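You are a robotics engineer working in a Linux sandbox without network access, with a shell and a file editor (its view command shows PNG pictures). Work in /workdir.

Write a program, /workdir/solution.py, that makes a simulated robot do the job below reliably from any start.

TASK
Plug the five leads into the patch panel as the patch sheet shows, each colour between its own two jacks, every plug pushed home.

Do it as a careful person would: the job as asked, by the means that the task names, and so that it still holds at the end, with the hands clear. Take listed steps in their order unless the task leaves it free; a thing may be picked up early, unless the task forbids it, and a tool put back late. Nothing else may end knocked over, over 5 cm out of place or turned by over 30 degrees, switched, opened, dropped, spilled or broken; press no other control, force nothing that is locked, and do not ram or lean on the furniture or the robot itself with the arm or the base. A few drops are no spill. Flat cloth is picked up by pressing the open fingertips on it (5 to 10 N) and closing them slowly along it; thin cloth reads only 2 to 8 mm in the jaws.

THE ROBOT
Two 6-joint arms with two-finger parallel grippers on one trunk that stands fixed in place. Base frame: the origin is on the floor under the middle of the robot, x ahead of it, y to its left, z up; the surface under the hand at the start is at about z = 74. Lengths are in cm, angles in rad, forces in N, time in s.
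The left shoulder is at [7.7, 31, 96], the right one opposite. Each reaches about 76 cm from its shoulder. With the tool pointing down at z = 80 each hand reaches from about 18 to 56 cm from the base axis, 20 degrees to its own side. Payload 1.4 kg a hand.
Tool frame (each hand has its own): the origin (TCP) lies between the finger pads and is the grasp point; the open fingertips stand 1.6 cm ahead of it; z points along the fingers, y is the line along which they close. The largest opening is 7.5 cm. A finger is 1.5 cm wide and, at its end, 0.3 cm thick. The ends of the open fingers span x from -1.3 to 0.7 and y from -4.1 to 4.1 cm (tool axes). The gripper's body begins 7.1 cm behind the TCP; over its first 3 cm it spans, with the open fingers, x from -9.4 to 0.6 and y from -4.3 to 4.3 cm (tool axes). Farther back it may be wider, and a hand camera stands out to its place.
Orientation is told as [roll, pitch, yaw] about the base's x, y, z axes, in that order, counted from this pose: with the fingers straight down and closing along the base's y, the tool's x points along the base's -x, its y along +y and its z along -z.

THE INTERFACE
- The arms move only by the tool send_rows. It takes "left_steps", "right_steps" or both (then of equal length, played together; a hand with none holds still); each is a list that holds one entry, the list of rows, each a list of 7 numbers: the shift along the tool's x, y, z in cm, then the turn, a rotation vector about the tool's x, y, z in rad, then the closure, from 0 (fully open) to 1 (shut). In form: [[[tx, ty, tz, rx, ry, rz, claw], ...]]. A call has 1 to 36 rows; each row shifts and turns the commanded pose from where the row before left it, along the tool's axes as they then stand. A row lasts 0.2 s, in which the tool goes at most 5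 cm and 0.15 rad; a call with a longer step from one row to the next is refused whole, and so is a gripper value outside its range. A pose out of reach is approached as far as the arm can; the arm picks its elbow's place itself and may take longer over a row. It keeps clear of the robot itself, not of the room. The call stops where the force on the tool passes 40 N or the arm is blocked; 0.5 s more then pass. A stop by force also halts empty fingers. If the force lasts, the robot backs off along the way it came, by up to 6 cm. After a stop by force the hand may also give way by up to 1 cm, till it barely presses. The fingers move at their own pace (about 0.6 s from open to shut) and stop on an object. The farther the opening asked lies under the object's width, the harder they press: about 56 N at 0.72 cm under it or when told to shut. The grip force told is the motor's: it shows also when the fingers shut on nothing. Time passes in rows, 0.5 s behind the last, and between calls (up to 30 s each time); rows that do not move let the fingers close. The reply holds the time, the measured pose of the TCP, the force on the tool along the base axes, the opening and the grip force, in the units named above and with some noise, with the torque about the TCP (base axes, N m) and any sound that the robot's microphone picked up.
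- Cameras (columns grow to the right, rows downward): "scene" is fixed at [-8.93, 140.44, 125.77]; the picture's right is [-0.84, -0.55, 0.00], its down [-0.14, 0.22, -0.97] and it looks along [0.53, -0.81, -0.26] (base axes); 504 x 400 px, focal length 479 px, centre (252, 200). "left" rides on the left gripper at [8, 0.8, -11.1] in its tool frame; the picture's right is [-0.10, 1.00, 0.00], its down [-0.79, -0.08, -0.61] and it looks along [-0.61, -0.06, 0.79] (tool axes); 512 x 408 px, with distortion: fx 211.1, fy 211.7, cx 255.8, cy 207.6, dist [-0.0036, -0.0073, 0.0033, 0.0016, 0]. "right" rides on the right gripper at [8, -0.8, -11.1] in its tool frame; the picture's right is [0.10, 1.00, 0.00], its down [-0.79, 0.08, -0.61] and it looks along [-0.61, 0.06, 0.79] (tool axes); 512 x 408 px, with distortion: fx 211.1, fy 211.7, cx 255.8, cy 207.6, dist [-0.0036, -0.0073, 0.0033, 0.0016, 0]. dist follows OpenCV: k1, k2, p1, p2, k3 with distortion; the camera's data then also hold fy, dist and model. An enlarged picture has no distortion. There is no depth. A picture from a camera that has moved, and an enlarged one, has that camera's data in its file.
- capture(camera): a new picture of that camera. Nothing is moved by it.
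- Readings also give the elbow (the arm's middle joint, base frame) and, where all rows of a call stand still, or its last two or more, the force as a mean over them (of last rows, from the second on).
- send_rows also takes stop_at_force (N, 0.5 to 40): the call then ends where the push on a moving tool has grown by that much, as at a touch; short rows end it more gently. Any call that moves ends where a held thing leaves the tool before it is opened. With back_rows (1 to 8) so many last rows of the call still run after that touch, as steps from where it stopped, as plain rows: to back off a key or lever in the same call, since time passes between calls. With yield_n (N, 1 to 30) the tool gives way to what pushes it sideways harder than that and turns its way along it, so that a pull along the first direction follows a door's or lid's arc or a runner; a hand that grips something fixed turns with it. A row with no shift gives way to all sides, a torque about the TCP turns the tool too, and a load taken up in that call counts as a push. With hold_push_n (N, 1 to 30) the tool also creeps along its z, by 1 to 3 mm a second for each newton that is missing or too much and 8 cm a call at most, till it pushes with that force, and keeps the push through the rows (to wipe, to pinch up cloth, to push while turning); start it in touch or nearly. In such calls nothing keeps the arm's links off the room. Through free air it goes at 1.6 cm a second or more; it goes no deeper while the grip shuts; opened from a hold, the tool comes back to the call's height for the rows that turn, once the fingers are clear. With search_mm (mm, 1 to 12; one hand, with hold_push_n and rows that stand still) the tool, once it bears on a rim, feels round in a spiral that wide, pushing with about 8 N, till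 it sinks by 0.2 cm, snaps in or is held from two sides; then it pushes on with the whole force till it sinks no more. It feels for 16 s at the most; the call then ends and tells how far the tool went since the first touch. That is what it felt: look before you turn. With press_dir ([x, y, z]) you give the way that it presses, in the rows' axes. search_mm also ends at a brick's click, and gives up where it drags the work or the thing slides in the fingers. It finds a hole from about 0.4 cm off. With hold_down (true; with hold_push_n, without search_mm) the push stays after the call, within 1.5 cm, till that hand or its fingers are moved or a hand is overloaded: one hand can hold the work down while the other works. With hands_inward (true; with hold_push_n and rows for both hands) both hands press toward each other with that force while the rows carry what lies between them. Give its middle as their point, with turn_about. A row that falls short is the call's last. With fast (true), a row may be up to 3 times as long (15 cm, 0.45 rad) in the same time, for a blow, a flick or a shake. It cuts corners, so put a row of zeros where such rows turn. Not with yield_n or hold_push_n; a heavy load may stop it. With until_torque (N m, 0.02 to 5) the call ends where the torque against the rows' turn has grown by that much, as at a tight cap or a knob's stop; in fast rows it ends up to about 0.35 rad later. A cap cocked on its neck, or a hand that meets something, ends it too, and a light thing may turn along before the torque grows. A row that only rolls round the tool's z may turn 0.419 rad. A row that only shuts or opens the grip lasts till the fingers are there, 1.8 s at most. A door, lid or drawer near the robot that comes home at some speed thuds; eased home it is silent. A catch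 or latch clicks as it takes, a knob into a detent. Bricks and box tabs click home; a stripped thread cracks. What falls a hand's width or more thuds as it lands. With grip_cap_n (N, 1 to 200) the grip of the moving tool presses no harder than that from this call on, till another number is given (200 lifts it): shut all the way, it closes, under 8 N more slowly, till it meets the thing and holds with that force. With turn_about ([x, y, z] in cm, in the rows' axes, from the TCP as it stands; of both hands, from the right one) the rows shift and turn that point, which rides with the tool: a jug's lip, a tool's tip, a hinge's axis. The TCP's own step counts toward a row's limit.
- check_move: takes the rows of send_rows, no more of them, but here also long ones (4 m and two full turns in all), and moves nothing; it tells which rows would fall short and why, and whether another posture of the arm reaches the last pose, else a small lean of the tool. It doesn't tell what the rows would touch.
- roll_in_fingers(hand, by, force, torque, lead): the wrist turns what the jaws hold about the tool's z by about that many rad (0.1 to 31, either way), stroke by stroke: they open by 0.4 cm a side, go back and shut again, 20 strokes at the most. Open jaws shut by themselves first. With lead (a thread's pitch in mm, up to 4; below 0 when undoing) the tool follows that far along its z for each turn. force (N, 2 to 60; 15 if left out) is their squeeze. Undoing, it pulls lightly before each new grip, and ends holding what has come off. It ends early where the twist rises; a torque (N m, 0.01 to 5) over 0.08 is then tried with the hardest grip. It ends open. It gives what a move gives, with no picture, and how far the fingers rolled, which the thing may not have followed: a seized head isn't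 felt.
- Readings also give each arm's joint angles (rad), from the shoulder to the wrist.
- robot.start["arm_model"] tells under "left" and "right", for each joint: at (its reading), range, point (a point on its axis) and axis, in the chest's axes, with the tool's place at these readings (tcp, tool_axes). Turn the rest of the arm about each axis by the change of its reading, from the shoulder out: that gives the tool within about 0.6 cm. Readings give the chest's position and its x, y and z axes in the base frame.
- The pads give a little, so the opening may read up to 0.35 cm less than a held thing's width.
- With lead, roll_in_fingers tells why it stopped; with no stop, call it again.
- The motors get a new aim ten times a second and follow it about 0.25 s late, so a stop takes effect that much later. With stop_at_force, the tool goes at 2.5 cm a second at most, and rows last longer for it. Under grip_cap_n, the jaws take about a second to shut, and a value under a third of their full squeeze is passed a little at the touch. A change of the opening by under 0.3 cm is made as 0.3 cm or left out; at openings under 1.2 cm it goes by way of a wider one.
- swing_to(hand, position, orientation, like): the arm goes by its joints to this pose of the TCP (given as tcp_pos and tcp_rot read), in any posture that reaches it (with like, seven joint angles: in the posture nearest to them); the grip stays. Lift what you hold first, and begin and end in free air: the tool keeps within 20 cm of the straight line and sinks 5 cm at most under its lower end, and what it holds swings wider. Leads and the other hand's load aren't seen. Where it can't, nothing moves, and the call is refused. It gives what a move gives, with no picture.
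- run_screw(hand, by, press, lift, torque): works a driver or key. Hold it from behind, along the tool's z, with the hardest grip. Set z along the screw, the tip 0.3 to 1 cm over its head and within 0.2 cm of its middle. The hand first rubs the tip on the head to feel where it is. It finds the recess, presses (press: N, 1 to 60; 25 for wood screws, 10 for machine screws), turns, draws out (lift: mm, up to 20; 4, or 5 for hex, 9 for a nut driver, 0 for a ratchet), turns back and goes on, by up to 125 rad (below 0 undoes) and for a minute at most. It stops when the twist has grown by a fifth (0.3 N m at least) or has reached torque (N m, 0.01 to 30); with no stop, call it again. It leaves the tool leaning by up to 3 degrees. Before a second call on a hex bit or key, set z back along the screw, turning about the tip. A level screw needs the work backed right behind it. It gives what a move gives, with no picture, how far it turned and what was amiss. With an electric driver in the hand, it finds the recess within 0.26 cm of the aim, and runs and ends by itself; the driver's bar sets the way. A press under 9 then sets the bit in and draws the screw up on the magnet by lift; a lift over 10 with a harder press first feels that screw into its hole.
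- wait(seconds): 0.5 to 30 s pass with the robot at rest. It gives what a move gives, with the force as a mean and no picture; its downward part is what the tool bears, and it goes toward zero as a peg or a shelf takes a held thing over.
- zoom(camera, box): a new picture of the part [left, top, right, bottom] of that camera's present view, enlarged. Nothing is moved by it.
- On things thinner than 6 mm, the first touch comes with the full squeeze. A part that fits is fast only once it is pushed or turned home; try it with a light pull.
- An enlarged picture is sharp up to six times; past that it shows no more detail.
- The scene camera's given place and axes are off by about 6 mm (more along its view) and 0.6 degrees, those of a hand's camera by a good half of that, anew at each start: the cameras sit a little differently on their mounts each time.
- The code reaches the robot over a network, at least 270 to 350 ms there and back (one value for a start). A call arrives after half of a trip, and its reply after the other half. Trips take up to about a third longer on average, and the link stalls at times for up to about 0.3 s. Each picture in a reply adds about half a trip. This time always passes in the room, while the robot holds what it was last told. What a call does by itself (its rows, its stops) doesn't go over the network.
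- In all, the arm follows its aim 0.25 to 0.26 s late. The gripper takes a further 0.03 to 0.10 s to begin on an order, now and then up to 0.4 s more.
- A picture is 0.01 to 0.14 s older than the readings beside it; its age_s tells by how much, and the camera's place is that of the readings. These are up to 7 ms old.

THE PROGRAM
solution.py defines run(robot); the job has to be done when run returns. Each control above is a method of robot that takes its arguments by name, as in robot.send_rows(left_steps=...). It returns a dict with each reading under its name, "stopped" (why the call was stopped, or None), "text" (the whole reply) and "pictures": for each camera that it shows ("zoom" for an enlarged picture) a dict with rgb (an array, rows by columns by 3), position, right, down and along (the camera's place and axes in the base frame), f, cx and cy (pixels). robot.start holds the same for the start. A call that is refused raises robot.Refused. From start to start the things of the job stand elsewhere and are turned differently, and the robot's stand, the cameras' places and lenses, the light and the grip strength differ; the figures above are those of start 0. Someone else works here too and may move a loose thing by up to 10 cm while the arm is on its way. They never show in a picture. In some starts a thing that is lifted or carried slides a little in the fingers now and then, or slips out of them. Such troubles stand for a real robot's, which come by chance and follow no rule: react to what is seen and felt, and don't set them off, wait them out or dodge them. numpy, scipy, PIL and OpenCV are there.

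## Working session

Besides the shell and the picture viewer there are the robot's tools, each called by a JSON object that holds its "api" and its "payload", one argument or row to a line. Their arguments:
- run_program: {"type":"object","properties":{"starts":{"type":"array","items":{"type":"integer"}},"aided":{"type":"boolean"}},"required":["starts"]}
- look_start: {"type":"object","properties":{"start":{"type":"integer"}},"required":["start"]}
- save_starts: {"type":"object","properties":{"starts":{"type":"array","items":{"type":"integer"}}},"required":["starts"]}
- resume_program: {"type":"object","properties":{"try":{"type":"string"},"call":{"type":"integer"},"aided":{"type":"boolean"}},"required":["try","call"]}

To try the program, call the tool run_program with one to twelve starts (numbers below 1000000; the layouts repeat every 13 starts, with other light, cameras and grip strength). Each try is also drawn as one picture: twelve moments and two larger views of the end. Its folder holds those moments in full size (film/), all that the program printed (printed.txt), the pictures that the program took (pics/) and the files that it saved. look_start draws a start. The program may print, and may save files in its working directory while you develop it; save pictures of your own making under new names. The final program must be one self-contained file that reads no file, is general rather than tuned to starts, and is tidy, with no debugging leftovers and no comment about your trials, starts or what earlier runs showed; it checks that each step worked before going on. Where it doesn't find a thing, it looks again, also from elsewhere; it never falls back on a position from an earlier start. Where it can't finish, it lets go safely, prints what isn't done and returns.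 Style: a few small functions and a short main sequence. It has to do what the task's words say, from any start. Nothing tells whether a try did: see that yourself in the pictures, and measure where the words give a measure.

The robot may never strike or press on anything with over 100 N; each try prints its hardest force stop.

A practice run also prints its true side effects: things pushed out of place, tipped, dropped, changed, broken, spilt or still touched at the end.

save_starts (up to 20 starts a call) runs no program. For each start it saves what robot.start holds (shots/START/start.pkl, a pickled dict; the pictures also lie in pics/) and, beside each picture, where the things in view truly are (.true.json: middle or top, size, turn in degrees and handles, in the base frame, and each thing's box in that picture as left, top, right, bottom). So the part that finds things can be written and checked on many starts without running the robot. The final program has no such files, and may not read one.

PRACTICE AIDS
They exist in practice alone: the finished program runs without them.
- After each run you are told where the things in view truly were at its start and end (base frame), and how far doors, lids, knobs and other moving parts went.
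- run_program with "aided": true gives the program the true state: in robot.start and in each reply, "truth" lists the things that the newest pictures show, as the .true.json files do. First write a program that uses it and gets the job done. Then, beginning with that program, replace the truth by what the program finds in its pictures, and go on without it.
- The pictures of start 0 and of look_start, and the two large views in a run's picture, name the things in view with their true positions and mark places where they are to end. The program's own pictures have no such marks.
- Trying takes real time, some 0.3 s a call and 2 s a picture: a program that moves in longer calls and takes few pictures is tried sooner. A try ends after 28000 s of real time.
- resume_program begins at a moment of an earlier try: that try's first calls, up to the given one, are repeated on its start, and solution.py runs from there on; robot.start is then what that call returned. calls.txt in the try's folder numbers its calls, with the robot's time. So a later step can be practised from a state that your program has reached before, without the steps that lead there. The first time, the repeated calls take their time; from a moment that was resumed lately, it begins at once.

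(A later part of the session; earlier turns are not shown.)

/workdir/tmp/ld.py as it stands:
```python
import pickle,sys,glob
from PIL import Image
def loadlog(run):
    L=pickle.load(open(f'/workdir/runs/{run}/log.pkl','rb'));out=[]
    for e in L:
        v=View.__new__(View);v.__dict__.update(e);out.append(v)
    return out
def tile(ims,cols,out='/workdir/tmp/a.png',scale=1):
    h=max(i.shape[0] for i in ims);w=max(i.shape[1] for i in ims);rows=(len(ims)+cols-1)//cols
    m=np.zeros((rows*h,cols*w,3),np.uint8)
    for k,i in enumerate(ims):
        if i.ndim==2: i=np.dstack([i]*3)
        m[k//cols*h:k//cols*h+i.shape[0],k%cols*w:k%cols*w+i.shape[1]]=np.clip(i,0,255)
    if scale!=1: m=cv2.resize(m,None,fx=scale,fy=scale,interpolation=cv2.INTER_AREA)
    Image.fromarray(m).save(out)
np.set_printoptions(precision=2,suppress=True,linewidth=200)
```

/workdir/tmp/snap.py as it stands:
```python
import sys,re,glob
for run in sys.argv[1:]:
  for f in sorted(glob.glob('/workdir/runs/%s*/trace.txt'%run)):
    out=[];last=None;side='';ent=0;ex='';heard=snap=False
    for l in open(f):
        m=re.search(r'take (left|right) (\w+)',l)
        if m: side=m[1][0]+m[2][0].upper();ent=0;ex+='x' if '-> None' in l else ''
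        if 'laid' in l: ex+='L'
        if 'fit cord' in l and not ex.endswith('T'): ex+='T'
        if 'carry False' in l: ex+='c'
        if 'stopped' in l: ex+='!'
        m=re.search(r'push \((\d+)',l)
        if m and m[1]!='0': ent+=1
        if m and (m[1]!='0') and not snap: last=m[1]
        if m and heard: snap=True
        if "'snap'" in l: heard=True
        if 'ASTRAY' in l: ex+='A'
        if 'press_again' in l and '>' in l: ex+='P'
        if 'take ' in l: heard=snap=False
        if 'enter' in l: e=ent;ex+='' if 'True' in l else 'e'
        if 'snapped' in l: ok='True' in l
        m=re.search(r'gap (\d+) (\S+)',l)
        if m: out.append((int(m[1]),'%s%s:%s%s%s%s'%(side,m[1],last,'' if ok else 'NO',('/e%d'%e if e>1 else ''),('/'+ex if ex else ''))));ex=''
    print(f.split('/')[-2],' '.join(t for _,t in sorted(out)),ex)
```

{"api": "run_program", "payload": {
  "starts": [37,38,39,40,41,42,43,44]
}}

```text
start 37: the program ran to its end; ended at 1061 s after 561 calls; force stops 0; side effects: none; picture: runs/029_start37/film.png
truly, at the start (base frame, cm): red patch lead middle [42.6, -28.3, 74.3]; red jack plug middle [56.9, -26.2, 74.7], turned -91.0 degrees; red jack plug middle [56.8, -31.0, 74.7], turned -91.0 degrees; yellow patch lead middle [42.3, -47.7, 74.3]; yellow jack plug middle [55.2, -41.5, 74.7], turned -73.0 degrees; yellow jack plug middle [56.6, -46.1, 74.7], turned -73.0 degrees; green patch lead middle [34.4, 53.6, 74.3]; green jack plug middle [48.7, 52.2, 74.7], turned -105.0 degrees; green jack plug middle [47.5, 47.5, 74.7], turned -105.0 degrees; blue patch lead middle [27.6, 36.3, 74.3]; blue jack plug middle [42.0, 37.9, 74.7], turned -93.0 degrees; blue jack plug middle [41.7, 33.1, 74.7], turned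 -93.0 degrees; white patch lead middle [26.4, 9.4, 74.3]; white jack plug middle [28.9, 23.6, 74.7], turned -19.0 degrees; white jack plug middle [33.4, 22.0, 74.7], turned -19.0 degrees
truly, at the end (base frame, cm): red patch lead middle [34.3, 11.0, 76.8]; red jack plug middle [47.1, 5.7, 77.8], turned -90.0 degrees; red jack plug middle [47.1, 16.2, 81.2], turned -90.0 degrees; yellow patch lead middle [34.0, 17.7, 78.1]; yellow jack plug middle [47.1, 12.7, 77.8], turned -90.0 degrees; yellow jack plug middle [47.1, 23.2, 81.2], turned -90.0 degrees; green patch lead middle [35.0, 10.8, 77.5]; green jack plug middle [47.1, 2.2, 81.2], turned -90.0 degrees; green jack plug middle [47.1, 19.7, 77.8], turned -90.0 degrees; blue patch lead middle [33.6, -11.3, 76.9]; blue jack plug middle [47.1, -11.8, 81.2], turned -90.0 degrees; blue jack plug middle [47.1, -8.3, 77.8], turned -90.0 degrees; white patch lead middle [35.1, 3.5, 76.4]; white jack plug middle [47.1, -1.3, 77.8], turned -90.0 degrees; white jack plug middle [47.1, 9.2, 81.2], turned -90.0 degrees
home 10

start 38: the program ran to its end; ended at 961 s after 531 calls; force stops 0; side effects: none; picture: runs/029_start38/film.png
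truly, at the start (base frame, cm): red patch lead middle [27.2, -24.4, 74.3]; red jack plug middle [37.9, -14.8, 74.7], turned -57.0 degrees; red jack plug middle [40.5, -18.9, 74.7], turned -57.0 degrees; yellow patch lead middle [43.2, -30.9, 74.3]; yellow jack plug middle [57.5, -29.5, 74.7], turned -94.0 degrees; yellow jack plug middle [57.2, -34.3, 74.7], turned -94.0 degrees; green patch lead middle [32.4, 42.5, 74.3]; green jack plug middle [46.2, 46.5, 74.7], turned -83.0 degrees; green jack plug middle [46.7, 41.7, 74.7], turned -83.0 degrees; blue patch lead middle [45.4, 39.5, 74.3]; blue jack plug middle [59.7, 42.6, 74.7], turned -106.0 degrees; white patch lead middle [42.2, 11.1, 74.3]; white jack plug middle [33.4, 22.4, 74.7], turned 30.0 degrees; white jack plug middle [37.5, 24.8, 74.7], turned 30.0 degrees
truly, at the end (base frame, cm): red patch lead middle [35.0, 13.2, 76.8]; red jack plug middle [47.1, 5.7, 77.8], turned -90.0 degrees; red jack plug middle [47.1, 16.2, 81.2], turned -90.0 degrees; yellow patch lead middle [34.3, 17.0, 77.1]; yellow jack plug middle [47.1, 12.7, 77.8], turned -90.0 degrees; yellow jack plug middle [47.1, 23.2, 81.2], turned -90.0 degrees; green patch lead middle [35.1, 10.7, 77.7]; green jack plug middle [47.1, 2.2, 81.2], turned -90.0 degrees; green jack plug middle [47.1, 19.7, 77.8], turned -90.0 degrees; blue patch lead middle [34.8, -14.4, 77.7]; blue jack plug middle [47.1, -11.8, 81.2], turned -91.0 degrees; blue jack plug middle [47.1, -8.3, 77.8], turned -90.0 degrees; white patch lead middle [39.3, 1.8, 76.1]; white jack plug middle [47.1, 9.2, 81.2], turned -90.0 degrees; white jack plug middle [47.1, -1.3, 77.8], turned -90.0 degrees
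home 10

start 39: the program ran to its end; ended at 987 s after 541 calls; force stops 0; side effects: none; picture: runs/029_start39/film.png
truly, at the start (base frame, cm): red patch lead middle [27.8, -30.3, 74.3]; red jack plug middle [42.0, -28.0, 74.7], turned -90.0 degrees; red jack plug middle [42.0, -32.8, 74.7], turned -90.0 degrees; yellow patch lead middle [42.5, -43.4, 74.3]; yellow jack plug middle [56.8, -44.6, 74.7], turned -104.0 degrees; yellow jack plug middle [55.7, -49.2, 74.7], turned -104.0 degrees; green patch lead middle [35.9, 40.5, 74.3]; green jack plug middle [49.7, 44.6, 74.7], turned -83.0 degrees; green jack plug middle [50.3, 39.9, 74.7], turned -83.0 degrees; blue patch lead middle [41.4, 30.6, 74.3]; blue jack plug middle [55.6, 32.9, 74.7], turned -90.0 degrees; white patch lead middle [30.4, -13.6, 74.3]; white jack plug middle [24.4, -0.5, 74.7], turned 15.0 degrees; white jack plug middle [29.0, 0.7, 74.7], turned 15.0 degrees
truly, at the end (base frame, cm): red patch lead middle [34.2, 5.5, 77.2]; red jack plug middle [47.1, 0.7, 77.8], turned -90.0 degrees; red jack plug middle [47.1, 11.2, 81.2], turned -90.0 degrees; yellow patch lead middle [33.9, 12.6, 78.4]; yellow jack plug middle [47.1, 7.7, 77.8], turned -90.0 degrees; yellow jack plug middle [47.1, 18.2, 81.2], turned -90.0 degrees; green patch lead middle [35.2, 5.7, 77.2]; green jack plug middle [47.1, -2.8, 81.2], turned -90.0 degrees; green jack plug middle [47.1, 14.7, 77.8], turned -90.0 degrees; blue patch lead middle [34.5, -11.1, 77.7]; blue jack plug middle [47.1, -13.3, 77.8], turned -90.0 degrees; blue jack plug middle [47.1, -16.8, 81.2], turned 89.0 degrees; white patch lead middle [34.8, -3.6, 76.5]; white jack plug middle [47.1, -6.3, 77.8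], turned -90.0 degrees; white jack plug middle [47.1, 4.2, 81.2], turned -90.0 degrees
home 10

start 40: the program ran to its end; ended at 1339 s after 691 calls; force stops 0; side effects: none; picture: runs/029_start40/film.png
truly, at the start (base frame, cm): red patch lead middle [46.8, -37.1, 74.4]; red jack plug middle [60.1, -31.6, 74.7], turned -78.0 degrees; red jack plug middle [61.1, -36.3, 74.7], turned -78.0 degrees; yellow patch lead middle [35.9, -41.8, 74.3]; yellow jack plug middle [48.7, -35.1, 74.7], turned -72.0 degrees; yellow jack plug middle [50.2, -39.7, 74.7], turned -72.0 degrees; green patch lead middle [38.3, 57.9, 73.8]; green jack plug middle [51.3, 51.6, 74.7], turned -127.0 degrees; green jack plug middle [48.4, 47.7, 74.7], turned -127.0 degrees; blue patch lead middle [29.1, 25.4, 74.3]; blue jack plug middle [40.7, 32.0, 74.7], turned -55.0 degrees; blue jack plug middle [43.5, 28.0, 74.7], turned -55.0 degrees; white patch lead middle [39.6, 10.4, 74.3]; white jack plug middle [29.7, 20.9, 74.7], turned 34.0 degrees; white jack plug middle [33.7, 23.5, 74.7], turned 34.0 degrees
truly, at the end (base frame, cm): red patch lead middle [34.5, 11.8, 76.3]; red jack plug middle [47.1, 5.7, 77.8], turned -90.0 degrees; red jack plug middle [47.1, 16.2, 81.2], turned -90.0 degrees; yellow patch lead middle [34.2, 17.9, 77.2]; yellow jack plug middle [47.1, 12.7, 77.8], turned -90.0 degrees; yellow jack plug middle [47.1, 23.2, 81.2], turned -90.0 degrees; green patch lead middle [35.1, 10.5, 77.7]; green jack plug middle [47.1, 2.2, 81.2], turned -90.0 degrees; green jack plug middle [47.1, 19.7, 77.8], turned -90.0 degrees; blue patch lead middle [33.7, -9.6, 77.3]; blue jack plug middle [47.1, -11.8, 81.2], turned -90.0 degrees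; blue jack plug middle [47.1, -8.3, 77.8], turned -90.0 degrees; white patch lead middle [43.7, -1.5, 77.3]; white jack plug middle [47.1, 9.2, 81.2], turned -91.0 degrees; white jack plug middle [46.7, -1.3, 77.8], turned 90.0 degrees
home 10

start 41: the program ran to its end; ended at 1029 s after 552 calls; force stops 0; side effects: none; picture: runs/029_start41/film.png
truly, at the start (base frame, cm): red patch lead middle [28.9, -23.9, 74.3]; red jack plug middle [43.1, -21.4, 74.7], turned -89.0 degrees; red jack plug middle [43.1, -26.2, 74.7], turned -89.0 degrees; yellow patch lead middle [46.0, -42.7, 74.2]; yellow jack plug middle [56.0, -32.3, 74.7], turned -53.0 degrees; yellow jack plug middle [58.9, -36.2, 74.7], turned -53.0 degrees; green patch lead middle [44.7, 43.8, 74.3]; green jack plug middle [59.0, 45.4, 74.7], turned -93.0 degrees; green jack plug middle [58.7, 40.6, 74.7], turned -93.0 degrees; blue patch lead middle [26.7, 32.4, 74.3]; blue jack plug middle [38.6, 40.5, 74.7], turned -65.0 degrees; blue jack plug middle [40.6, 36.2, 74.7], turned -65.0 degrees; white patch lead middle [36.9, 0.6, 74.3]; white jack plug middle [26.3, 10.3, 74.7], turned 38.0 degrees; white jack plug middle [30.0, 13.3, 74.7], turned 38.0 degrees; patch sheet middle [74.3, 9.3, 92.3], turned -86.0 degrees
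truly, at the end (base frame, cm): red patch lead middle [34.1, 15.6, 77.2]; red jack plug middle [47.1, 10.7, 77.8], turned -90.0 degrees; red jack plug middle [47.1, 21.2, 81.2], turned -90.0 degrees; yellow patch lead middle [33.9, 22.3, 78.4]; yellow jack plug middle [47.1, 17.7, 77.8], turned -90.0 degrees; yellow jack plug middle [47.1, 28.2, 81.2], turned -90.0 degrees; green patch lead middle [35.2, 15.7, 77.2]; green jack plug middle [47.1, 7.2, 81.2], turned -90.0 degrees; green jack plug middle [47.1, 24.7, 77.8], turned -90.0 degrees; blue patch lead middle [33.6, -4.6, 76.9]; blue jack plug middle [47.1, -6.8, 81.2], turned -90.0 degrees; blue jack plug middle [47.1, -3.3, 77.8], turned -90.0 degrees; white patch lead middle [34.4, 9.8, 76.5]; white jack plug middle [47.1, 3.7, 77.8], turned -90.0 degrees; white jack plug middle [47.1, 14.2, 81.2], turned -90.0 degrees
home 10

start 42: the program ran to its end; ended at 956 s after 530 calls; force stops 0; side effects: none; picture: runs/029_start42/film.png
truly, at the start (base frame, cm): red patch lead middle [44.6, -32.0, 74.3]; red jack plug middle [59.0, -31.4, 74.7], turned -97.0 degrees; red jack plug middle [58.4, -36.1, 74.7], turned -97.0 degrees; yellow patch lead middle [38.0, -49.7, 73.8]; yellow jack plug middle [49.7, -41.6, 74.7], turned -63.0 degrees; yellow jack plug middle [51.8, -45.9, 74.7], turned -64.0 degrees; green patch lead middle [35.3, 46.4, 74.3]; green jack plug middle [49.1, 50.3, 74.7], turned -83.0 degrees; green jack plug middle [49.6, 45.5, 74.7], turned -83.0 degrees; blue patch lead middle [29.9, 29.3, 74.3]; blue jack plug middle [43.3, 34.6, 74.7], turned -78.0 degrees; blue jack plug middle [44.3, 29.9, 74.7], turned -78.0 degrees; white patch lead middle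 [41.0, -6.8, 74.3]; white jack plug middle [35.5, 6.5, 74.7], turned 13.0 degrees; white jack plug middle [40.1, 7.6, 74.7], turned 13.0 degrees
truly, at the end (base frame, cm): red patch lead middle [35.0, 10.2, 77.0]; red jack plug middle [47.1, 5.7, 77.8], turned -90.0 degrees; red jack plug middle [47.1, 16.2, 81.2], turned -90.0 degrees; yellow patch lead middle [34.3, 18.7, 77.0]; yellow jack plug middle [47.1, 12.7, 77.8], turned -90.0 degrees; yellow jack plug middle [47.1, 23.2, 81.2], turned -90.0 degrees; green patch lead middle [35.3, 10.6, 77.1]; green jack plug middle [47.1, 2.2, 81.2], turned -90.0 degrees; green jack plug middle [47.1, 19.7, 77.8], turned -90.0 degrees; blue patch lead middle [33.6, -11.3, 76.9]; blue jack plug middle [47.1, -11.8, 81.2], turned -90.0 degrees; blue jack plug middle [47.1, -8.3, 77.8], turned -90.0 degrees; white patch lead middle [34.5, 4.4, 76.4]; white jack plug middle [47.1, -1.3, 77.8], turned -90.0 degrees; white jack plug middle [47.1, 9.2, 81.2], turned -90.0 degrees
home 10

start 43: the program ran to its end; ended at 1051 s after 550 calls; force stops 0; side effects: none; picture: runs/029_start43/film.png
truly, at the start (base frame, cm): red patch lead middle [39.2, -22.8, 74.3]; red jack plug middle [53.3, -25.2, 74.7], turned -109.0 degrees; red jack plug middle [51.8, -29.8, 74.7], turned -109.0 degrees; yellow patch lead middle [35.1, -47.4, 74.3]; yellow jack plug middle [46.7, -38.9, 74.7], turned -63.0 degrees; yellow jack plug middle [48.9, -43.2, 74.7], turned -63.0 degrees; green patch lead middle [28.1, 37.6, 74.3]; green jack plug middle [39.4, 46.3, 74.7], turned -60.0 degrees; green jack plug middle [41.6, 42.7, 74.7], turned -64.0 degrees; blue patch lead middle [40.2, 35.7, 74.3];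 blue jack plug middle [53.9, 39.6, 74.7], turned -85.0 degrees; blue jack plug middle [54.6, 34.8, 74.7], turned -84.0 degrees; white patch lead middle [32.5, 5.6, 74.3]; white jack plug middle [23.9, 17.1, 74.7], turned 27.0 degrees; white jack plug middle [28.1, 19.3, 74.7], turned 27.0 degrees
truly, at the end (base frame, cm): red patch lead middle [40.0, 14.4, 76.0]; red jack plug middle [47.1, 16.2, 81.2], turned -90.0 degrees; red jack plug middle [47.1, 5.7, 77.8], turned -90.0 degrees; yellow patch lead middle [34.4, 18.7, 77.0]; yellow jack plug middle [47.1, 12.7, 77.8], turned -90.0 degrees; yellow jack plug middle [47.1, 23.2, 81.2], turned -90.0 degrees; green patch lead middle [35.3, 10.5, 77.0]; green jack plug middle [47.1, 2.2, 81.2], turned -90.0 degrees; green jack plug middle [47.1, 19.7, 77.8], turned -90.0 degrees; blue patch lead middle [33.7, -9.3, 76.7]; blue jack plug middle [47.1, -11.8, 81.2], turned -90.0 degrees; blue jack plug middle [47.1, -8.3, 77.8], turned -90.0 degrees; white patch lead middle [42.6, -0.2, 76.1]; white jack plug middle [47.1, 9.2, 81.2], turned -90.0 degrees; white jack plug middle [47.1, -1.3, 77.8], turned -91.0 degrees
home 10

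start 44: the program ran to its end; ended at 1197 s after 627 calls; force stops 0; side effects: none; picture: runs/029_start44/film.png
truly, at the start (base frame, cm): red patch lead middle [40.5, -28.7, 74.3]; red jack plug middle [54.3, -24.6, 74.7], turned -83.0 degrees; red jack plug middle [54.9, -29.4, 74.7], turned -83.0 degrees; yellow patch lead middle [32.2, -42.4, 74.3]; yellow jack plug middle [42.8, -32.8, 74.7], turned -57.0 degrees; yellow jack plug middle [45.4, -36.8, 74.7], turned -57.0 degrees; green patch lead middle [35.8, 55.7, 74.2]; green jack plug middle [49.6, 51.5, 74.7], turned -117.0 degrees; green jack plug middle [47.5, 47.2, 74.7], turned -117.0 degrees; blue patch lead middle [41.0, 40.5, 74.3]; blue jack plug middle [55.3, 41.8, 74.7], turned -95.0 degrees; blue jack plug middle [54.9, 37.0, 74.7], turned -95.0 degrees; white patch lead middle [38.2, 0.5, 74.3]; white jack plug middle [28.8, 11.4, 74.7], turned 31.0 degrees; white jack plug middle [32.9, 13.9, 74.7], turned 31.0 degrees
truly, at the end (base frame, cm): red patch lead middle [38.7, 13.5, 77.1]; red jack plug middle [47.1, 16.2, 81.2], turned 90.0 degrees; red jack plug middle [47.1, 5.7, 77.8], turned -90.0 degrees; yellow patch lead middle [34.2, 17.9, 76.6]; yellow jack plug middle [47.1, 12.7, 77.8], turned -90.0 degrees; yellow jack plug middle [47.1, 23.2, 81.2], turned -90.0 degrees; green patch lead middle [35.3, 10.7, 77.2]; green jack plug middle [47.1, 2.2, 81.2], turned -90.0 degrees; green jack plug middle [47.1, 19.7, 77.8], turned -90.0 degrees; blue patch lead middle [33.5, -10.6, 77.0]; blue jack plug middle [47.1, -11.8, 81.2], turned -90.0 degrees; blue jack plug middle [47.1, -8.3, 77.8], turned -90.0 degrees; white patch lead middle [38.7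, 1.0, 76.4]; white jack plug middle [47.1, 9.2, 81.2], turned -90.0 degrees; white jack plug middle [47.1, -1.3, 77.8], turned -89.0 degrees
home 10
```

```bash
cd /workdir; python3 tmp/snap.py 029; grep -n "white\|gap 9\|final\|snapped\|carry\|laid\|connect" runs/029_start40/trace.txt | grep -v "fit \|verify\|wide" | cut -c1-200
```

```text
029_start37 lY0:14 lR1:14/e2 lW2:14 lG3:14 lB5:14 lG6:21/e2 rY7:18 rR8:10/e2 rW9:18/e2/L lB10:18 
029_start38 lY0:14/e2 lR1:14 rW2:18 lG3:14 lB5:14 lG6:14 rY7:14 rR8:14 rW9:14/e2 lB10:14 
029_start39 lY0:14/e2 rR1:14/e2 rW2:14 lG3:18/e2 rB5:14/e2 lG6:14/e2 rY7:14/e2 rR8:14/e2 rW9:14 lB10:14/e2 
029_start40 lY0:14 rR1:18 lW2:14/eAL lG3:14/e2 lB5:14/eeeL lG6:14 rY7:14 rR8:18/e2 lW9:28NO/e2 lW9:28NO/e2/P lB10:14 
029_start41 lY0:18 lR1:14 rW2:14 lG3:10/e2 lB5:14 lG6:14/e4 lY7:14/e2/L rR8:18 rW9:14 lB10:18/e2 
029_start42 lY0:10/e2 lR1:10/e2 rW2:14 lG3:18 lB5:14 lG6:18/e2 rY7:10/e2 rR8:14/e2 lW9:14 lB10:18 
029_start43 lY0:18 lR1:14 rW2:18 lG3:18/e2 lB5:14 lG6:18/e2 rY7:18/e2 rR8:18/e2 rW9:14 lB10:14/e2 
029_start44 lY0:14/e2 lR1:14/e2 rW2:18 lG3:18/e2 lB5:18/e2 lG6:18/e2 rY7:18 rR8:14/e4 lW9:18/L rW9:28NO lB10:14/e2 
3:   66 wiring {'red': [1, 8], 'yellow': [0, 7], 'green': [3, 6], 'blue': [5, 10], 'white': [9, 2]}
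25:   96 < survey (white, blue, red, yellow, green)
26:   96 > connect (, white)
34:  125    take right white <29.8 20.3 74.8 y123 r-1> pitch,yaw [-0.7  0. ] -> [0.03 0.   0.47] 1.3
35:  137    carry True T[35.72  9.55 82.3  -0.   -0.7  -0.01] 1.3 dev 1.7 0.1 0.5 0.8 0.9 0.3
53:  177    snapped False ASTRAY
54:  189    carry True T[35.71  8.3  78.15  0.   -0.7  -0.01] 1.35 dev 0.4 0.4 0.6 1.7
55:  196    laid (<36.7 8.3 74.8 y-0 r0>, <29.8 20.3 74.8 y123 r0>) (<37.7 9.5 78.6 y-1 r2>)
63:  224    take left white <39.2 6.2 74.7 y-92 r-0> pitch,yaw [-0.7  0. ] -> [0.04 0.   0.13] 1.32
64:  232    carry True T[35.73  9.55 81.96 -0.   -0.7  -0.01] 1.32 dev 0.5 0.5 0.4 0.2
77:  268    snapped True 
78:  273      seen #48 white 0.01
86:  294    take left white <34.7 21.4 74.7 y69 r-2> pitch,yaw [-0.7  0. ] -> [0.06 0.   0.09] 1.35
87:  306    carry True T[35.66 -0.95 78.52 -0.   -0.7  -0.01] 1.35 dev 0.3 0.2 0.2 0.3 0.4 0.6 0.3
103:  366    snapped False 
104:  371      seen #54 white 0.24
105:  371    gap 9 0.24
110:  384    take left white <45.4 -1.0 77.6 y-0 r0> pitch,yaw [-0.7  0. ] -> [0.05 0.   0.04] 1.35
118:  423    snapped False 
120:  428      seen #57 white 0.24
121:  428    gap 9 0.24
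122:  428 < connect None
123:  428 > connect (, blue)
132:  467    carry True T[35.4  -7.95 78.33 -0.   -0.7  -0.01] 1.3 dev 0.5 0.5 0.2 0.1 0.2 0.3 0.3 0.2 0.5 0.4
145:  502    snapped True 
155:  549    carry True T[ 35.73 -11.45  82.27  -0.    -0.7   -0.01] 1.35 dev 1.7 0.2 0.5 0.5 0.5 0.6 0.8 0.7 0.9
204:  705    carry True T[ 35.67 -19.7   78.12   0.    -0.7   -0.01] 1.35 dev 0.5 0.3 0.2 0.4 0.3
205:  712    laid (<36.5 -19.7 74.8 y-0 r0>, <36.6 21.3 74.8 y80 r0>) (<36.8 -19.6 77.2 y-0 r-0>)
213:  746    carry True T[ 35.5  -11.45  82.03  -0.    -0.7   -0.01] 1.35 dev 0.9 0.2 0.5 0.3 1.4
226:  781    snapped True 
229:  786 < connect None
230:  786 > connect (, red)
239:  834    carry True T[35.9   6.05 78.6  -0.   -0.7  -0.01] 1.32 dev 0.8 0.2 0.3 0.3 0.3 0.5 0.4 0.4 0.4 0.4 0.6 0.6 0.8
254:  882    snapped True 
264:  929    carry True T[35.64 16.44 81.75  0.2  -0.69 -0.13] 1.35 dev 0.8 0.6 0.3 0.4 0.4 0.6 0.5 0.6 0.3 0.5 0.1 0.2
278:  972    snapped True 
281:  977 < connect None
282:  977 > connect (, yellow)
291: 1018    carry True T[35.7  13.05 78.49 -0.   -0.7  -0.01] 1.3 dev 0.4 0.5 0.5 0.4 0.5 0.6 0.4 0.5 0.6 0.2 0.6 0.7
304: 1053    snapped True 
314: 1102    carry True T[35.96 23.55 82.01 -0.   -0.7  -0.01] 1.3 dev 1.3 0.1 0.2 0.2 0.3 0.4 0.4 0.6 0.6 0.7
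327: 1137    snapped True 
330: 1142 < connect None
331: 1142 > connect (, green)
340: 1176    carry True T[35.84 20.05 78.8  -0.   -0.7  -0.01] 1.32 dev 0.4 0.5 0.1 0.4 0.4 0.3 0.4 0.3 0.7
353: 1212    snapped True 
363: 1254    carry True T[35.43  2.55 81.86 -0.   -0.7  -0.01] 1.32 dev 0.4 0.4 0.6 0.8 0.7 0.3 0.4 0.4 0.5 0.6 0.8
377: 1295    snapped True 
380: 1300 < connect None
382: 1309    final 5 -0.05
384: 1311    final 10 0.02
385: 1313      seen #122 white 0.34
386: 1313    final 9 0.34
388: 1323    final 3 -0.09
390: 1325    final 8 0.03
391: 1327      seen #125 white -0.04
392: 1327    final 2 -0.04
394: 1329    final 7 0.10
396: 1331    final 1 0.04
398: 1333    final 6 -0.01
400: 1335    final 0 0.06
```

```bash
cd /workdir && sed -n 87,121p runs/029_start40/trace.txt | cut -c1-170; grep -n "snapped False" -B22 -A22 runs/029_start44/trace.txt | cut -c1-170; python3 tmp/show.py -c3 -s0.9 029_start40 53 54 55 56 57 122
```

```text
  306    carry True T[35.66 -0.95 78.52 -0.   -0.7  -0.01] 1.35 dev 0.3 0.2 0.2 0.3 0.4 0.6 0.3
  310      ring #53 [ 0.    0.14 -0.01] q0.77
  310      fit aim white #53 <38.4 -0.8 77.3 y-1 r-0> q0.79 d [-0.04 -0.    0.08] [ 0.    0.01 -0.01]
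  310      fit aim white #53 <38.3 -0.8 77.3 y-1 r-1> q0.84 d [-0.07 -0.01  0.09] [ 0.    0.02 -0.01]
  310      fit aim white #53 <38.0 -0.9 76.6 y-1 r9> q-0.52 d [-0.55 -0.11 -0.53] [ 0.    0.04 -0.01]
  321      push (4, 0, 0) True [-1.93  0.02  0.07] [-0.5 -0.3  0.4] [-2.2, 1.0, -1.8] 1.35 dev 2.5
  327      push (6, 0.1, 0) True [-1.42  0.07  0.08] [ 1.4 -0.2  0.3] [-7.4, 0.8, 3.5] 1.35 dev 4.0
  327      steps -0.10,0.30,-0.24 | -0.18,0.12,-0.07 | 0.04,-0.03,-0.04 | 0.03,-0.10,0.15 | -0.05,-0.02,-0.03 | -0.04,0.12,-0.11 | 0.00,0.10,-0.05 | 0.06,-0.08,-0.03 | -0
  327    enter True
  333      push (10,) True [-0.77  0.05  0.19] [ 1.6 -0.4  0.5] [-9.7, -1.0, 2.8] 1.35 dev 6.6
  339      push (14,) True [0.13 0.07 0.26] [ 1.4 -0.9  0.5] [-13.9, -1.3, 2.1] 1.35 dev 9.2
  345      push (18,) True [0.31 0.12 0.32] [ 2.3 -0.4  0.5] [-20.0, -0.6, 4.7] 1.35 dev 12.2
  351      push (21,) True [0.37 0.09 0.33] [ 2.3 -0.8  0.7] [-21.5, -1.1, 3.5] 1.35 dev 14.3
  357      push (24,) True [0.46 0.16 0.38] [ 1.6 -0.8  0.8] [-22.5, -1.7, 2.6] 1.35 dev 16.2
  363      push (28,) True [0.57 0.17 0.39] [ 2.1 -1.2  1. ] [-27.5, -1.7, 3.8] 1.35 dev 18.8
  366      push (0,) True [-0.27 -0.    0.19] [ 0.1  0.8 -0.2] [-2.3, 2.6, 1.7] 1.35 dev 0.7
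  366    snapped False 
  371      seen #54 white 0.24
  371    gap 9 0.24
  371 > press_again (, 9, 0.24, 0)
  373      fit take white #55 <45.6 -0.9 77.6 y-1 r-1> q0.87 d [ 0.13  0.12 -0.  ] [ 0.    0.02 -0.  ]
  377      fit take white #56 <45.6 -0.9 77.6 y-1 r-2> q0.83 d [ 0.05 -0.01 -0.  ] [ 0.    0.02 -0.01]
  384      steps 0.41,-0.44,0.48 | -0.25,-0.01,0.12 | -0.14,0.03,-0.12 | -0.09,-0.02,-0.02 | 0.05,-0.05,-0.02 | 0.10,-0.09,0.18
  384    take left white <45.4 -1.0 77.6 y-0 r0> pitch,yaw [-0.7  0. ] -> [0.05 0.   0.04] 1.35
  391      push (10,) True [0.33 0.19 0.14] [ 1.5 -1.1  0.6] [-9.1, -1.1, 0.2] 1.35 dev 6.7
  397      push (14,) True [0.43 0.21 0.17] [ 1.7 -1.5  0.8] [-12.6, -1.2, 1.2] 1.35 dev 9.4
  403      push (18,) True [0.53 0.26 0.2 ] [ 1.3 -1.5  0.8] [-16.3, -2.0, 0.0] 1.35 dev 12.0
  409      push (21,) True [0.64 0.26 0.21] [ 1.  -1.8  1. ] [-18.0, -2.2, -0.4] 1.35 dev 14.0
  415      push (24,) True [0.73 0.28 0.27] [ 1.2 -1.9  1.2] [-22.2, -3.2, 1.4] 1.35 dev 16.0
  421      push (28,) True [0.84 0.33 0.31] [ 1.3 -2.1  1.5] [-26.7, -1.2, -0.7] 1.35 dev 18.6
  423      push (0,) True [-0.01  0.1   0.13] [ 0.1  0.4 -0.1] [-2.5, 1.2, 0.5] 1.35 dev 0.2
  423    snapped False 
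  427 < press_again False
  428      seen #57 white 0.24
  428    gap 9 0.24
67-  214      fit take white #56 <39.5 17.9 74.7 y77 r1> q0.60 d [ 0.76 -0.28 -0.  ] [ 0.   -0.07  0.04]
68-  222      steps -0.08,0.07,-0.21 | -0.16,-0.18,-0.39 | 0.18,0.22,0.40 | 0.14,0.03,0.00 | 0.14,0.14,0.16 | 0.21,0.15,0.22
69-  222    take right white <38.7 17.1 74.7 y75 r0> pitch,yaw [-0.7  0. ] -> [ 0.21 -0.    0.31] 1.33
70-  234    carry True T[35.35 -0.98 78.74  0.   -0.7  -0.  ] 1.33 dev 1.3 0.1 0.5 0.7 0.9 0.2 0.4
71-  238      ring #57 [ 0.   -0.26 -0.04] q0.58
72-  238      fit aim white #57 <38.5 -0.5 77.2 y-0 r-8> q0.98 d [ 0.02  0.03 -0.38] [-0.    0.14  0.  ]
73-  238      fit aim white #57 <38.3 -0.5 77.3 y0 r-9> q0.98 d [-0.22  0.02 -0.3 ] [-0.    0.16  0.  ]
74-  238      fit aim white #57 <37.9 -0.5 77.0 y-0 r9> q0.74 d [-0.74  0.02 -0.48] [-0.    0.04  0.  ]
75-  242      ring #58 [ 0.    0.11 -0.08] q0.55
76-  242      fit aim white #58 <38.3 -0.8 77.4 y-1 r-0> q0.92 d [-0.02 -0.02 -0.02] [ 0.    0.01 -0.  ]
77-  242      fit aim white #58 <38.2 -0.8 77.4 y-1 r0> q0.92 d [-0.07 -0.02 -0.01] [ 0.  0. -0.]
78-  242      fit aim white #58 <38.7 -0.7 77.3 y-0 r4> q0.90 d [ 0.36  0.06 -0.21] [ 0.    0.13 -0.  ]
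79-  253      push (4, 0, 0) True [-1.62  0.08  0.43] [ 0.6 -0.5 -0.1] [-5.6, -1.4, 0.6] 1.34 dev 2.0
80-  253      steps -0.41,-0.32,-0.32 | 0.33,0.41,0.37 | -0.20,0.05,0.55 | 0.11,0.18,0.18 | -0.11,-0.07,0.03 | 0.06,0.09,0.10 | -0.04,0.03,-0.07 | -0.20,0.03,-0.07 | 0.09
81-  253    enter True
82-  259      push (10,) True [-1.46 -0.03 -0.05] [0.8 1.1 0.7] [-12.4, -2.5, 0.9] 1.34 dev 5.9
83-  266      push (14,) True [-1.35 -0.13 -0.06] [0.6 1.1 0.6] [-15.8, -3.3, 1.4] 1.34 dev 8.2
84-  272      push (18,) True [-1.19 -0.23 -0.16] [1.1 1.4 0.5] [-21.2, -1.9, 1.2] 1.34 dev 10.5
85-  278      push (21,) True [-1.11 -0.32 -0.15] [0.6 1.6 0.7] [-23.4, -2.7, 1.3] 1.34 dev 12.3
86-  284      push (24,) True [-0.67 -0.28 -1.02] [1.8 2.  0.6] [-19.5, -0.6, -4.8] 1.33 dev 14.3
87-  291      push (28,) True [-0.27 -0.53 -1.12] [1.4 2.2 0.8] [-23.3, -0.1, -5.3] 1.33 dev 16.7
88-  293      push (0,) True [-1.01  0.01 -1.33] [-0.1  3.3  1.6] [-2.2, -0.5, 0.0] 1.33 dev 1.5
89:  293    snapped False 
90-  298      ring #59 [ 0.    0.01 -0.  ] q0.97
91-  298      seen #59 white inf
92-  298    gap 9 inf
93-  307     wide #60 left white 7 [40.23 18.24 90.46]
94-  307      verify white #61 <40.0 0.5 74.7 y160 r9> q0.84
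95-  307   plans 0 of ways l0.70:9:0.00 r0.70:9:0.00 -> None
96-  316      fit take white #62 <40.5 0.4 74.7 y165 r6> q0.87 d [-0.49  0.01  0.  ] [-0.    0.04  0.07]
97-  319      fit take white #63 <40.7 0.3 74.6 y165 r2> q0.88 d [-0.27  0.    0.  ] [-0.    0.07  0.  ]
98-  327      steps -0.37,0.17,-0.34 | -0.20,0.06,-0.17 | 0.05,-0.13,0.07 | 0.15,-0.39,0.22 | 0.22,-0.32,0.23 | -0.01,-0.08,-0.01
99-  327    take left white <40.0 0.5 74.7 y160 r9> pitch,yaw [-0.7   3.14] -> [0.05 0.   0.13] 1.36
100-  338    carry True T[36.22 -7.63 77.8   0.   -0.7  -1.95] 1.38 dev 0.6 0.6 0.3 0.3 0.4 0.4
101-  344    laid (<36.2 -7.7 74.8 y68 r0>, <40.0 0.5 74.8 y160 r0>) (<36.5 -7.7 77.3 y69 r0>)
102-  354     wide #64 right white 11 [34.93 -2.18 94.18]
103-  354      verify white #65 <36.0 -5.2 74.8 y-81 r-5> q0.97
104-  354   plans 1 of ways l0.70:9:0.00 r0.70:9:0.00 -> ('left', 9, 0.0)
105-  365      fit take white #66 <36.1 -5.9 74.7 y-79 r-7> q0.97 d [ 0.74  0.   -0.  ] [-0.    0.04  0.04]
106-  369      fit take white #67 <36.2 -6.2 74.7 y-78 r-7> q0.84 d [0.37 0.01 0.  ] [-0.    0.    0.01]
107-  376      steps -0.13,-0.04,0.10 | -0.00,-0.19,0.01 | -0.10,0.01,-0.09 | -0.08,-0.00,0.02 | -0.10,0.02,-0.05 | -0.15,-0.01,0.14
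108-  376    take left white <36.0 -5.2 74.8 y-81 r-5> pitch,yaw [-0.7  0. ] -> [-0.08 -0.    0.11] 1.36
109-  384    carry True T[35.07 -0.98 78.54  0.   -0.7  -0.  ] 1.36 dev 0.5 0.6 0.1 0.3
110-  388      ring #68 [ 0.    0.09 -0.04] q0.77
111-  388      fit aim white #68 <38.4 -1.2 77.5 y-0 r-5> q0.90 d [ 0.07 -0.06  0.05] [ 0.   0.1 -0. ]
```

View /workdir/tmp/a.png

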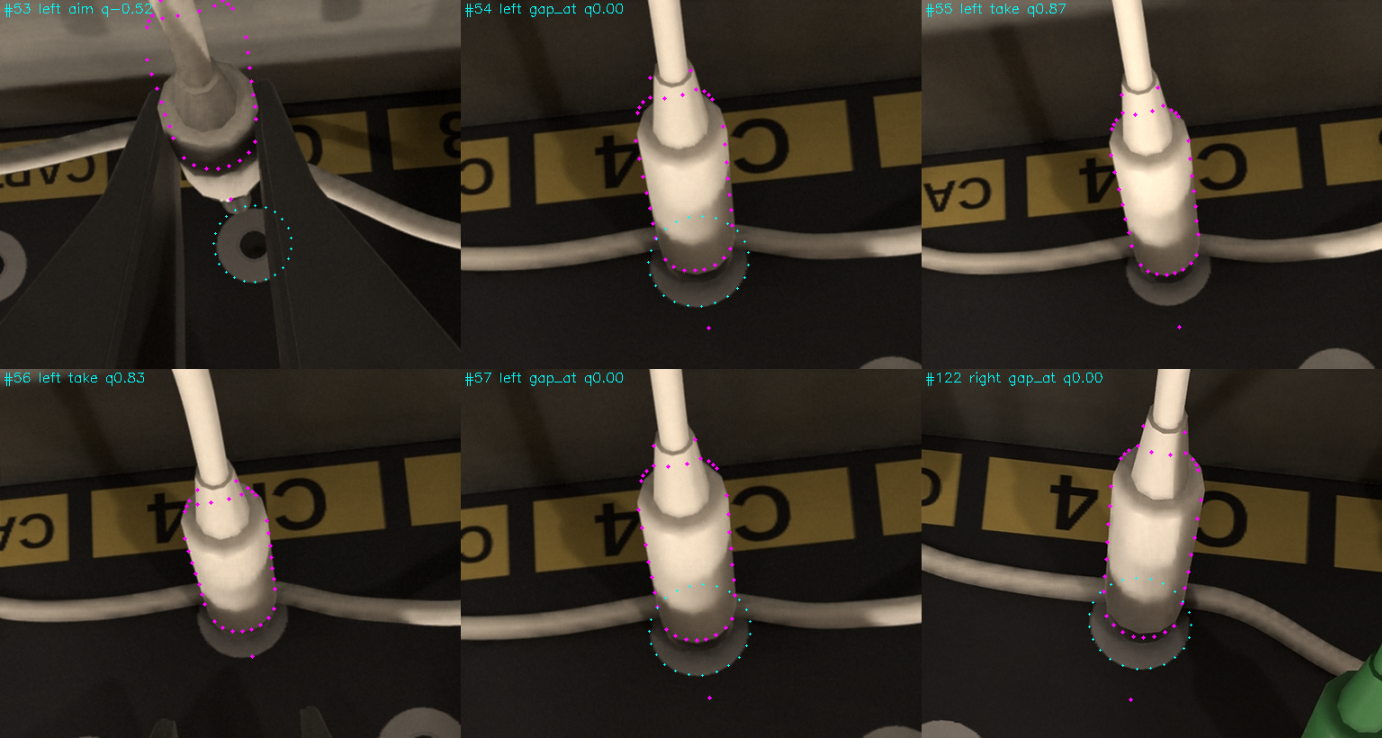

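```bash
cd /workdir; sed -n 26,86p runs/029_start40/trace.txt | grep "wide\|verify\|take\|plans" | cut -c1-150; sed -n 123,131p runs/029_start40/trace.txt | cut -c1-120; grep "wide" runs/029_start40/trace.txt | tail -12 | cut -c1-100
```

```text
  100     wide #35 left white 10 [29.14 10.35 89.95]
  100      verify white #36 <33.8 22.9 74.7 y124 r-0> q0.97
  100      verify white #37 <29.8 20.3 74.8 y123 r-1> q0.93
  100   plans 3 of ways l0.70:9:0.00 l0.70:2:0.00 r0.70:9:0.00 r0.70:2:0.00 l0.55:2:0.00 r0.55:2:0.00 -> ('right', 2, 0.0)
  113      fit take white #38 <30.2 21.1 74.7 y123 r2> q0.99 d [ 0.47 -0.69  0.  ] [ 0.   -0.05  0.  ]
  117      fit take white #39 <29.9 21.2 74.8 y123 r3> q0.96 d [0.24 0.11 0.  ] [-0.   -0.02 -0.  ]
  125    take right white <29.8 20.3 74.8 y123 r-1> pitch,yaw [-0.7  0. ] -> [0.03 0.   0.47] 1.3
  205     wide #42 left white 11 [35.09 10.33 94.21]
  205      verify white #43 <34.4 22.6 74.7 y74 r-2> q0.95
  205      verify white #44 <39.2 6.2 74.7 y-92 r-0> q0.99
  205   plans 9 of ways l0.70:9:0.00 l0.70:2:0.00 r0.70:9:0.00 r0.70:2:0.00 l0.55:2:0.00 r0.55:2:0.00 -> ('left', 2, 0.0)
  212      fit take white #45 <39.6 6.4 74.7 y-93 r-4> q0.93 d [-0.2   0.42 -0.  ] [ 0.    0.06 -0.  ]
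  216      fit take white #46 <39.6 6.4 74.7 y-93 r-1> q0.97 d [-0.07 -0.06 -0.  ] [-0.   -0.04 -0.  ]
  224    take left white <39.2 6.2 74.7 y-92 r-0> pitch,yaw [-0.7  0. ] -> [0.04 0.   0.13] 1.32
  276     wide #49 left white 12 [34.82 10.29 94.21]
  276      verify white #50 <34.7 21.4 74.7 y69 r-2> q0.95
  276   plans 2 of ways l0.70:9:0.00 r0.70:9:0.00 -> ('left', 9, 0.0)
  283      fit take white #51 <34.6 21.5 74.7 y68 r-2> q0.95 d [ 0.08  0.16 -0.  ] [ 0.    0.   -0.02]
  286      fit take white #52 <34.7 21.5 74.7 y70 r0> q0.80 d [ 0.01 -0.05 -0.  ] [ 0.   -0.04  0.03]
  294    take left white <34.7 21.4 74.7 y69 r-2> pitch,yaw [-0.7  0. ] -> [0.06 0.   0.09] 1.35
  428 > connect (, blue)
  433     wide #58 left blue 5 [37.75 36.28 94.2 ]
  433      verify blue #59 <39.5 31.6 74.7 y35 r-0> q0.99
  433      verify blue #60 <42.2 27.6 74.7 y35 r0> q0.99
  433   plans 5 of ways l0.70:5:0.00 l0.70:10:0.00 r0.70:5:0.00 r0.70:10:0.00 l0.55:5:-0.15 r0.55:5:0.00 -> ('left', 10,
  440      fit take blue #61 <42.1 27.6 74.7 y34 r-4> q0.99 d [-0.03  0.06 -0.  ] [ 0.    0.06 -0.01]
  443      fit take blue #62 <42.1 27.7 74.7 y34 r-3> q0.92 d [-0.02  0.05 -0.01] [-0.   -0.01 -0.  ]
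  451      steps -0.07,-0.08,-0.12 | -0.09,0.03,0.03 | 0.02,-0.00,0.01 | -0.04,0.03,-0.07 | -0.25,0.00,-0.07 | -0.16,0.0
  451    take left blue <42.2 27.6 74.7 y35 r0> pitch,yaw [-0.7  0. ] -> [-0.14  0.   -0.1 ] 1.3
  100     wide #35 left white 10 [29.14 10.35 89.95]
  205     wide #42 left white 11 [35.09 10.33 94.21]
  276     wide #49 left white 12 [34.82 10.29 94.21]
  433     wide #58 left blue 5 [37.75 36.28 94.2 ]
  512     wide #65 left blue 1 [37.69 35.99 94.09]
  714     wide #75 right blue 9 [ 37.98 -27.52  94.25]
  794     wide #81 right red 11 [ 46.18 -33.82  92.64]
  892     wide #88 right red 2 [ 45.69 -34.05  92.85]
  982     wide #94 right yellow 2 [ 45.99 -33.53  92.31]
 1063     wide #101 right yellow 5 [ 37.72 -27.78  94.62]
 1145     wide #107 left green 2 [46.18 42.36 92.33]
 1220     wide #114 left green 2 [46.17 42.38 92.44]
```

```bash
cd /workdir && python3 tmp/show.py -c3 -s0.95 029_start40 35 42 49 51 58 75
```

```text
(no output)
```

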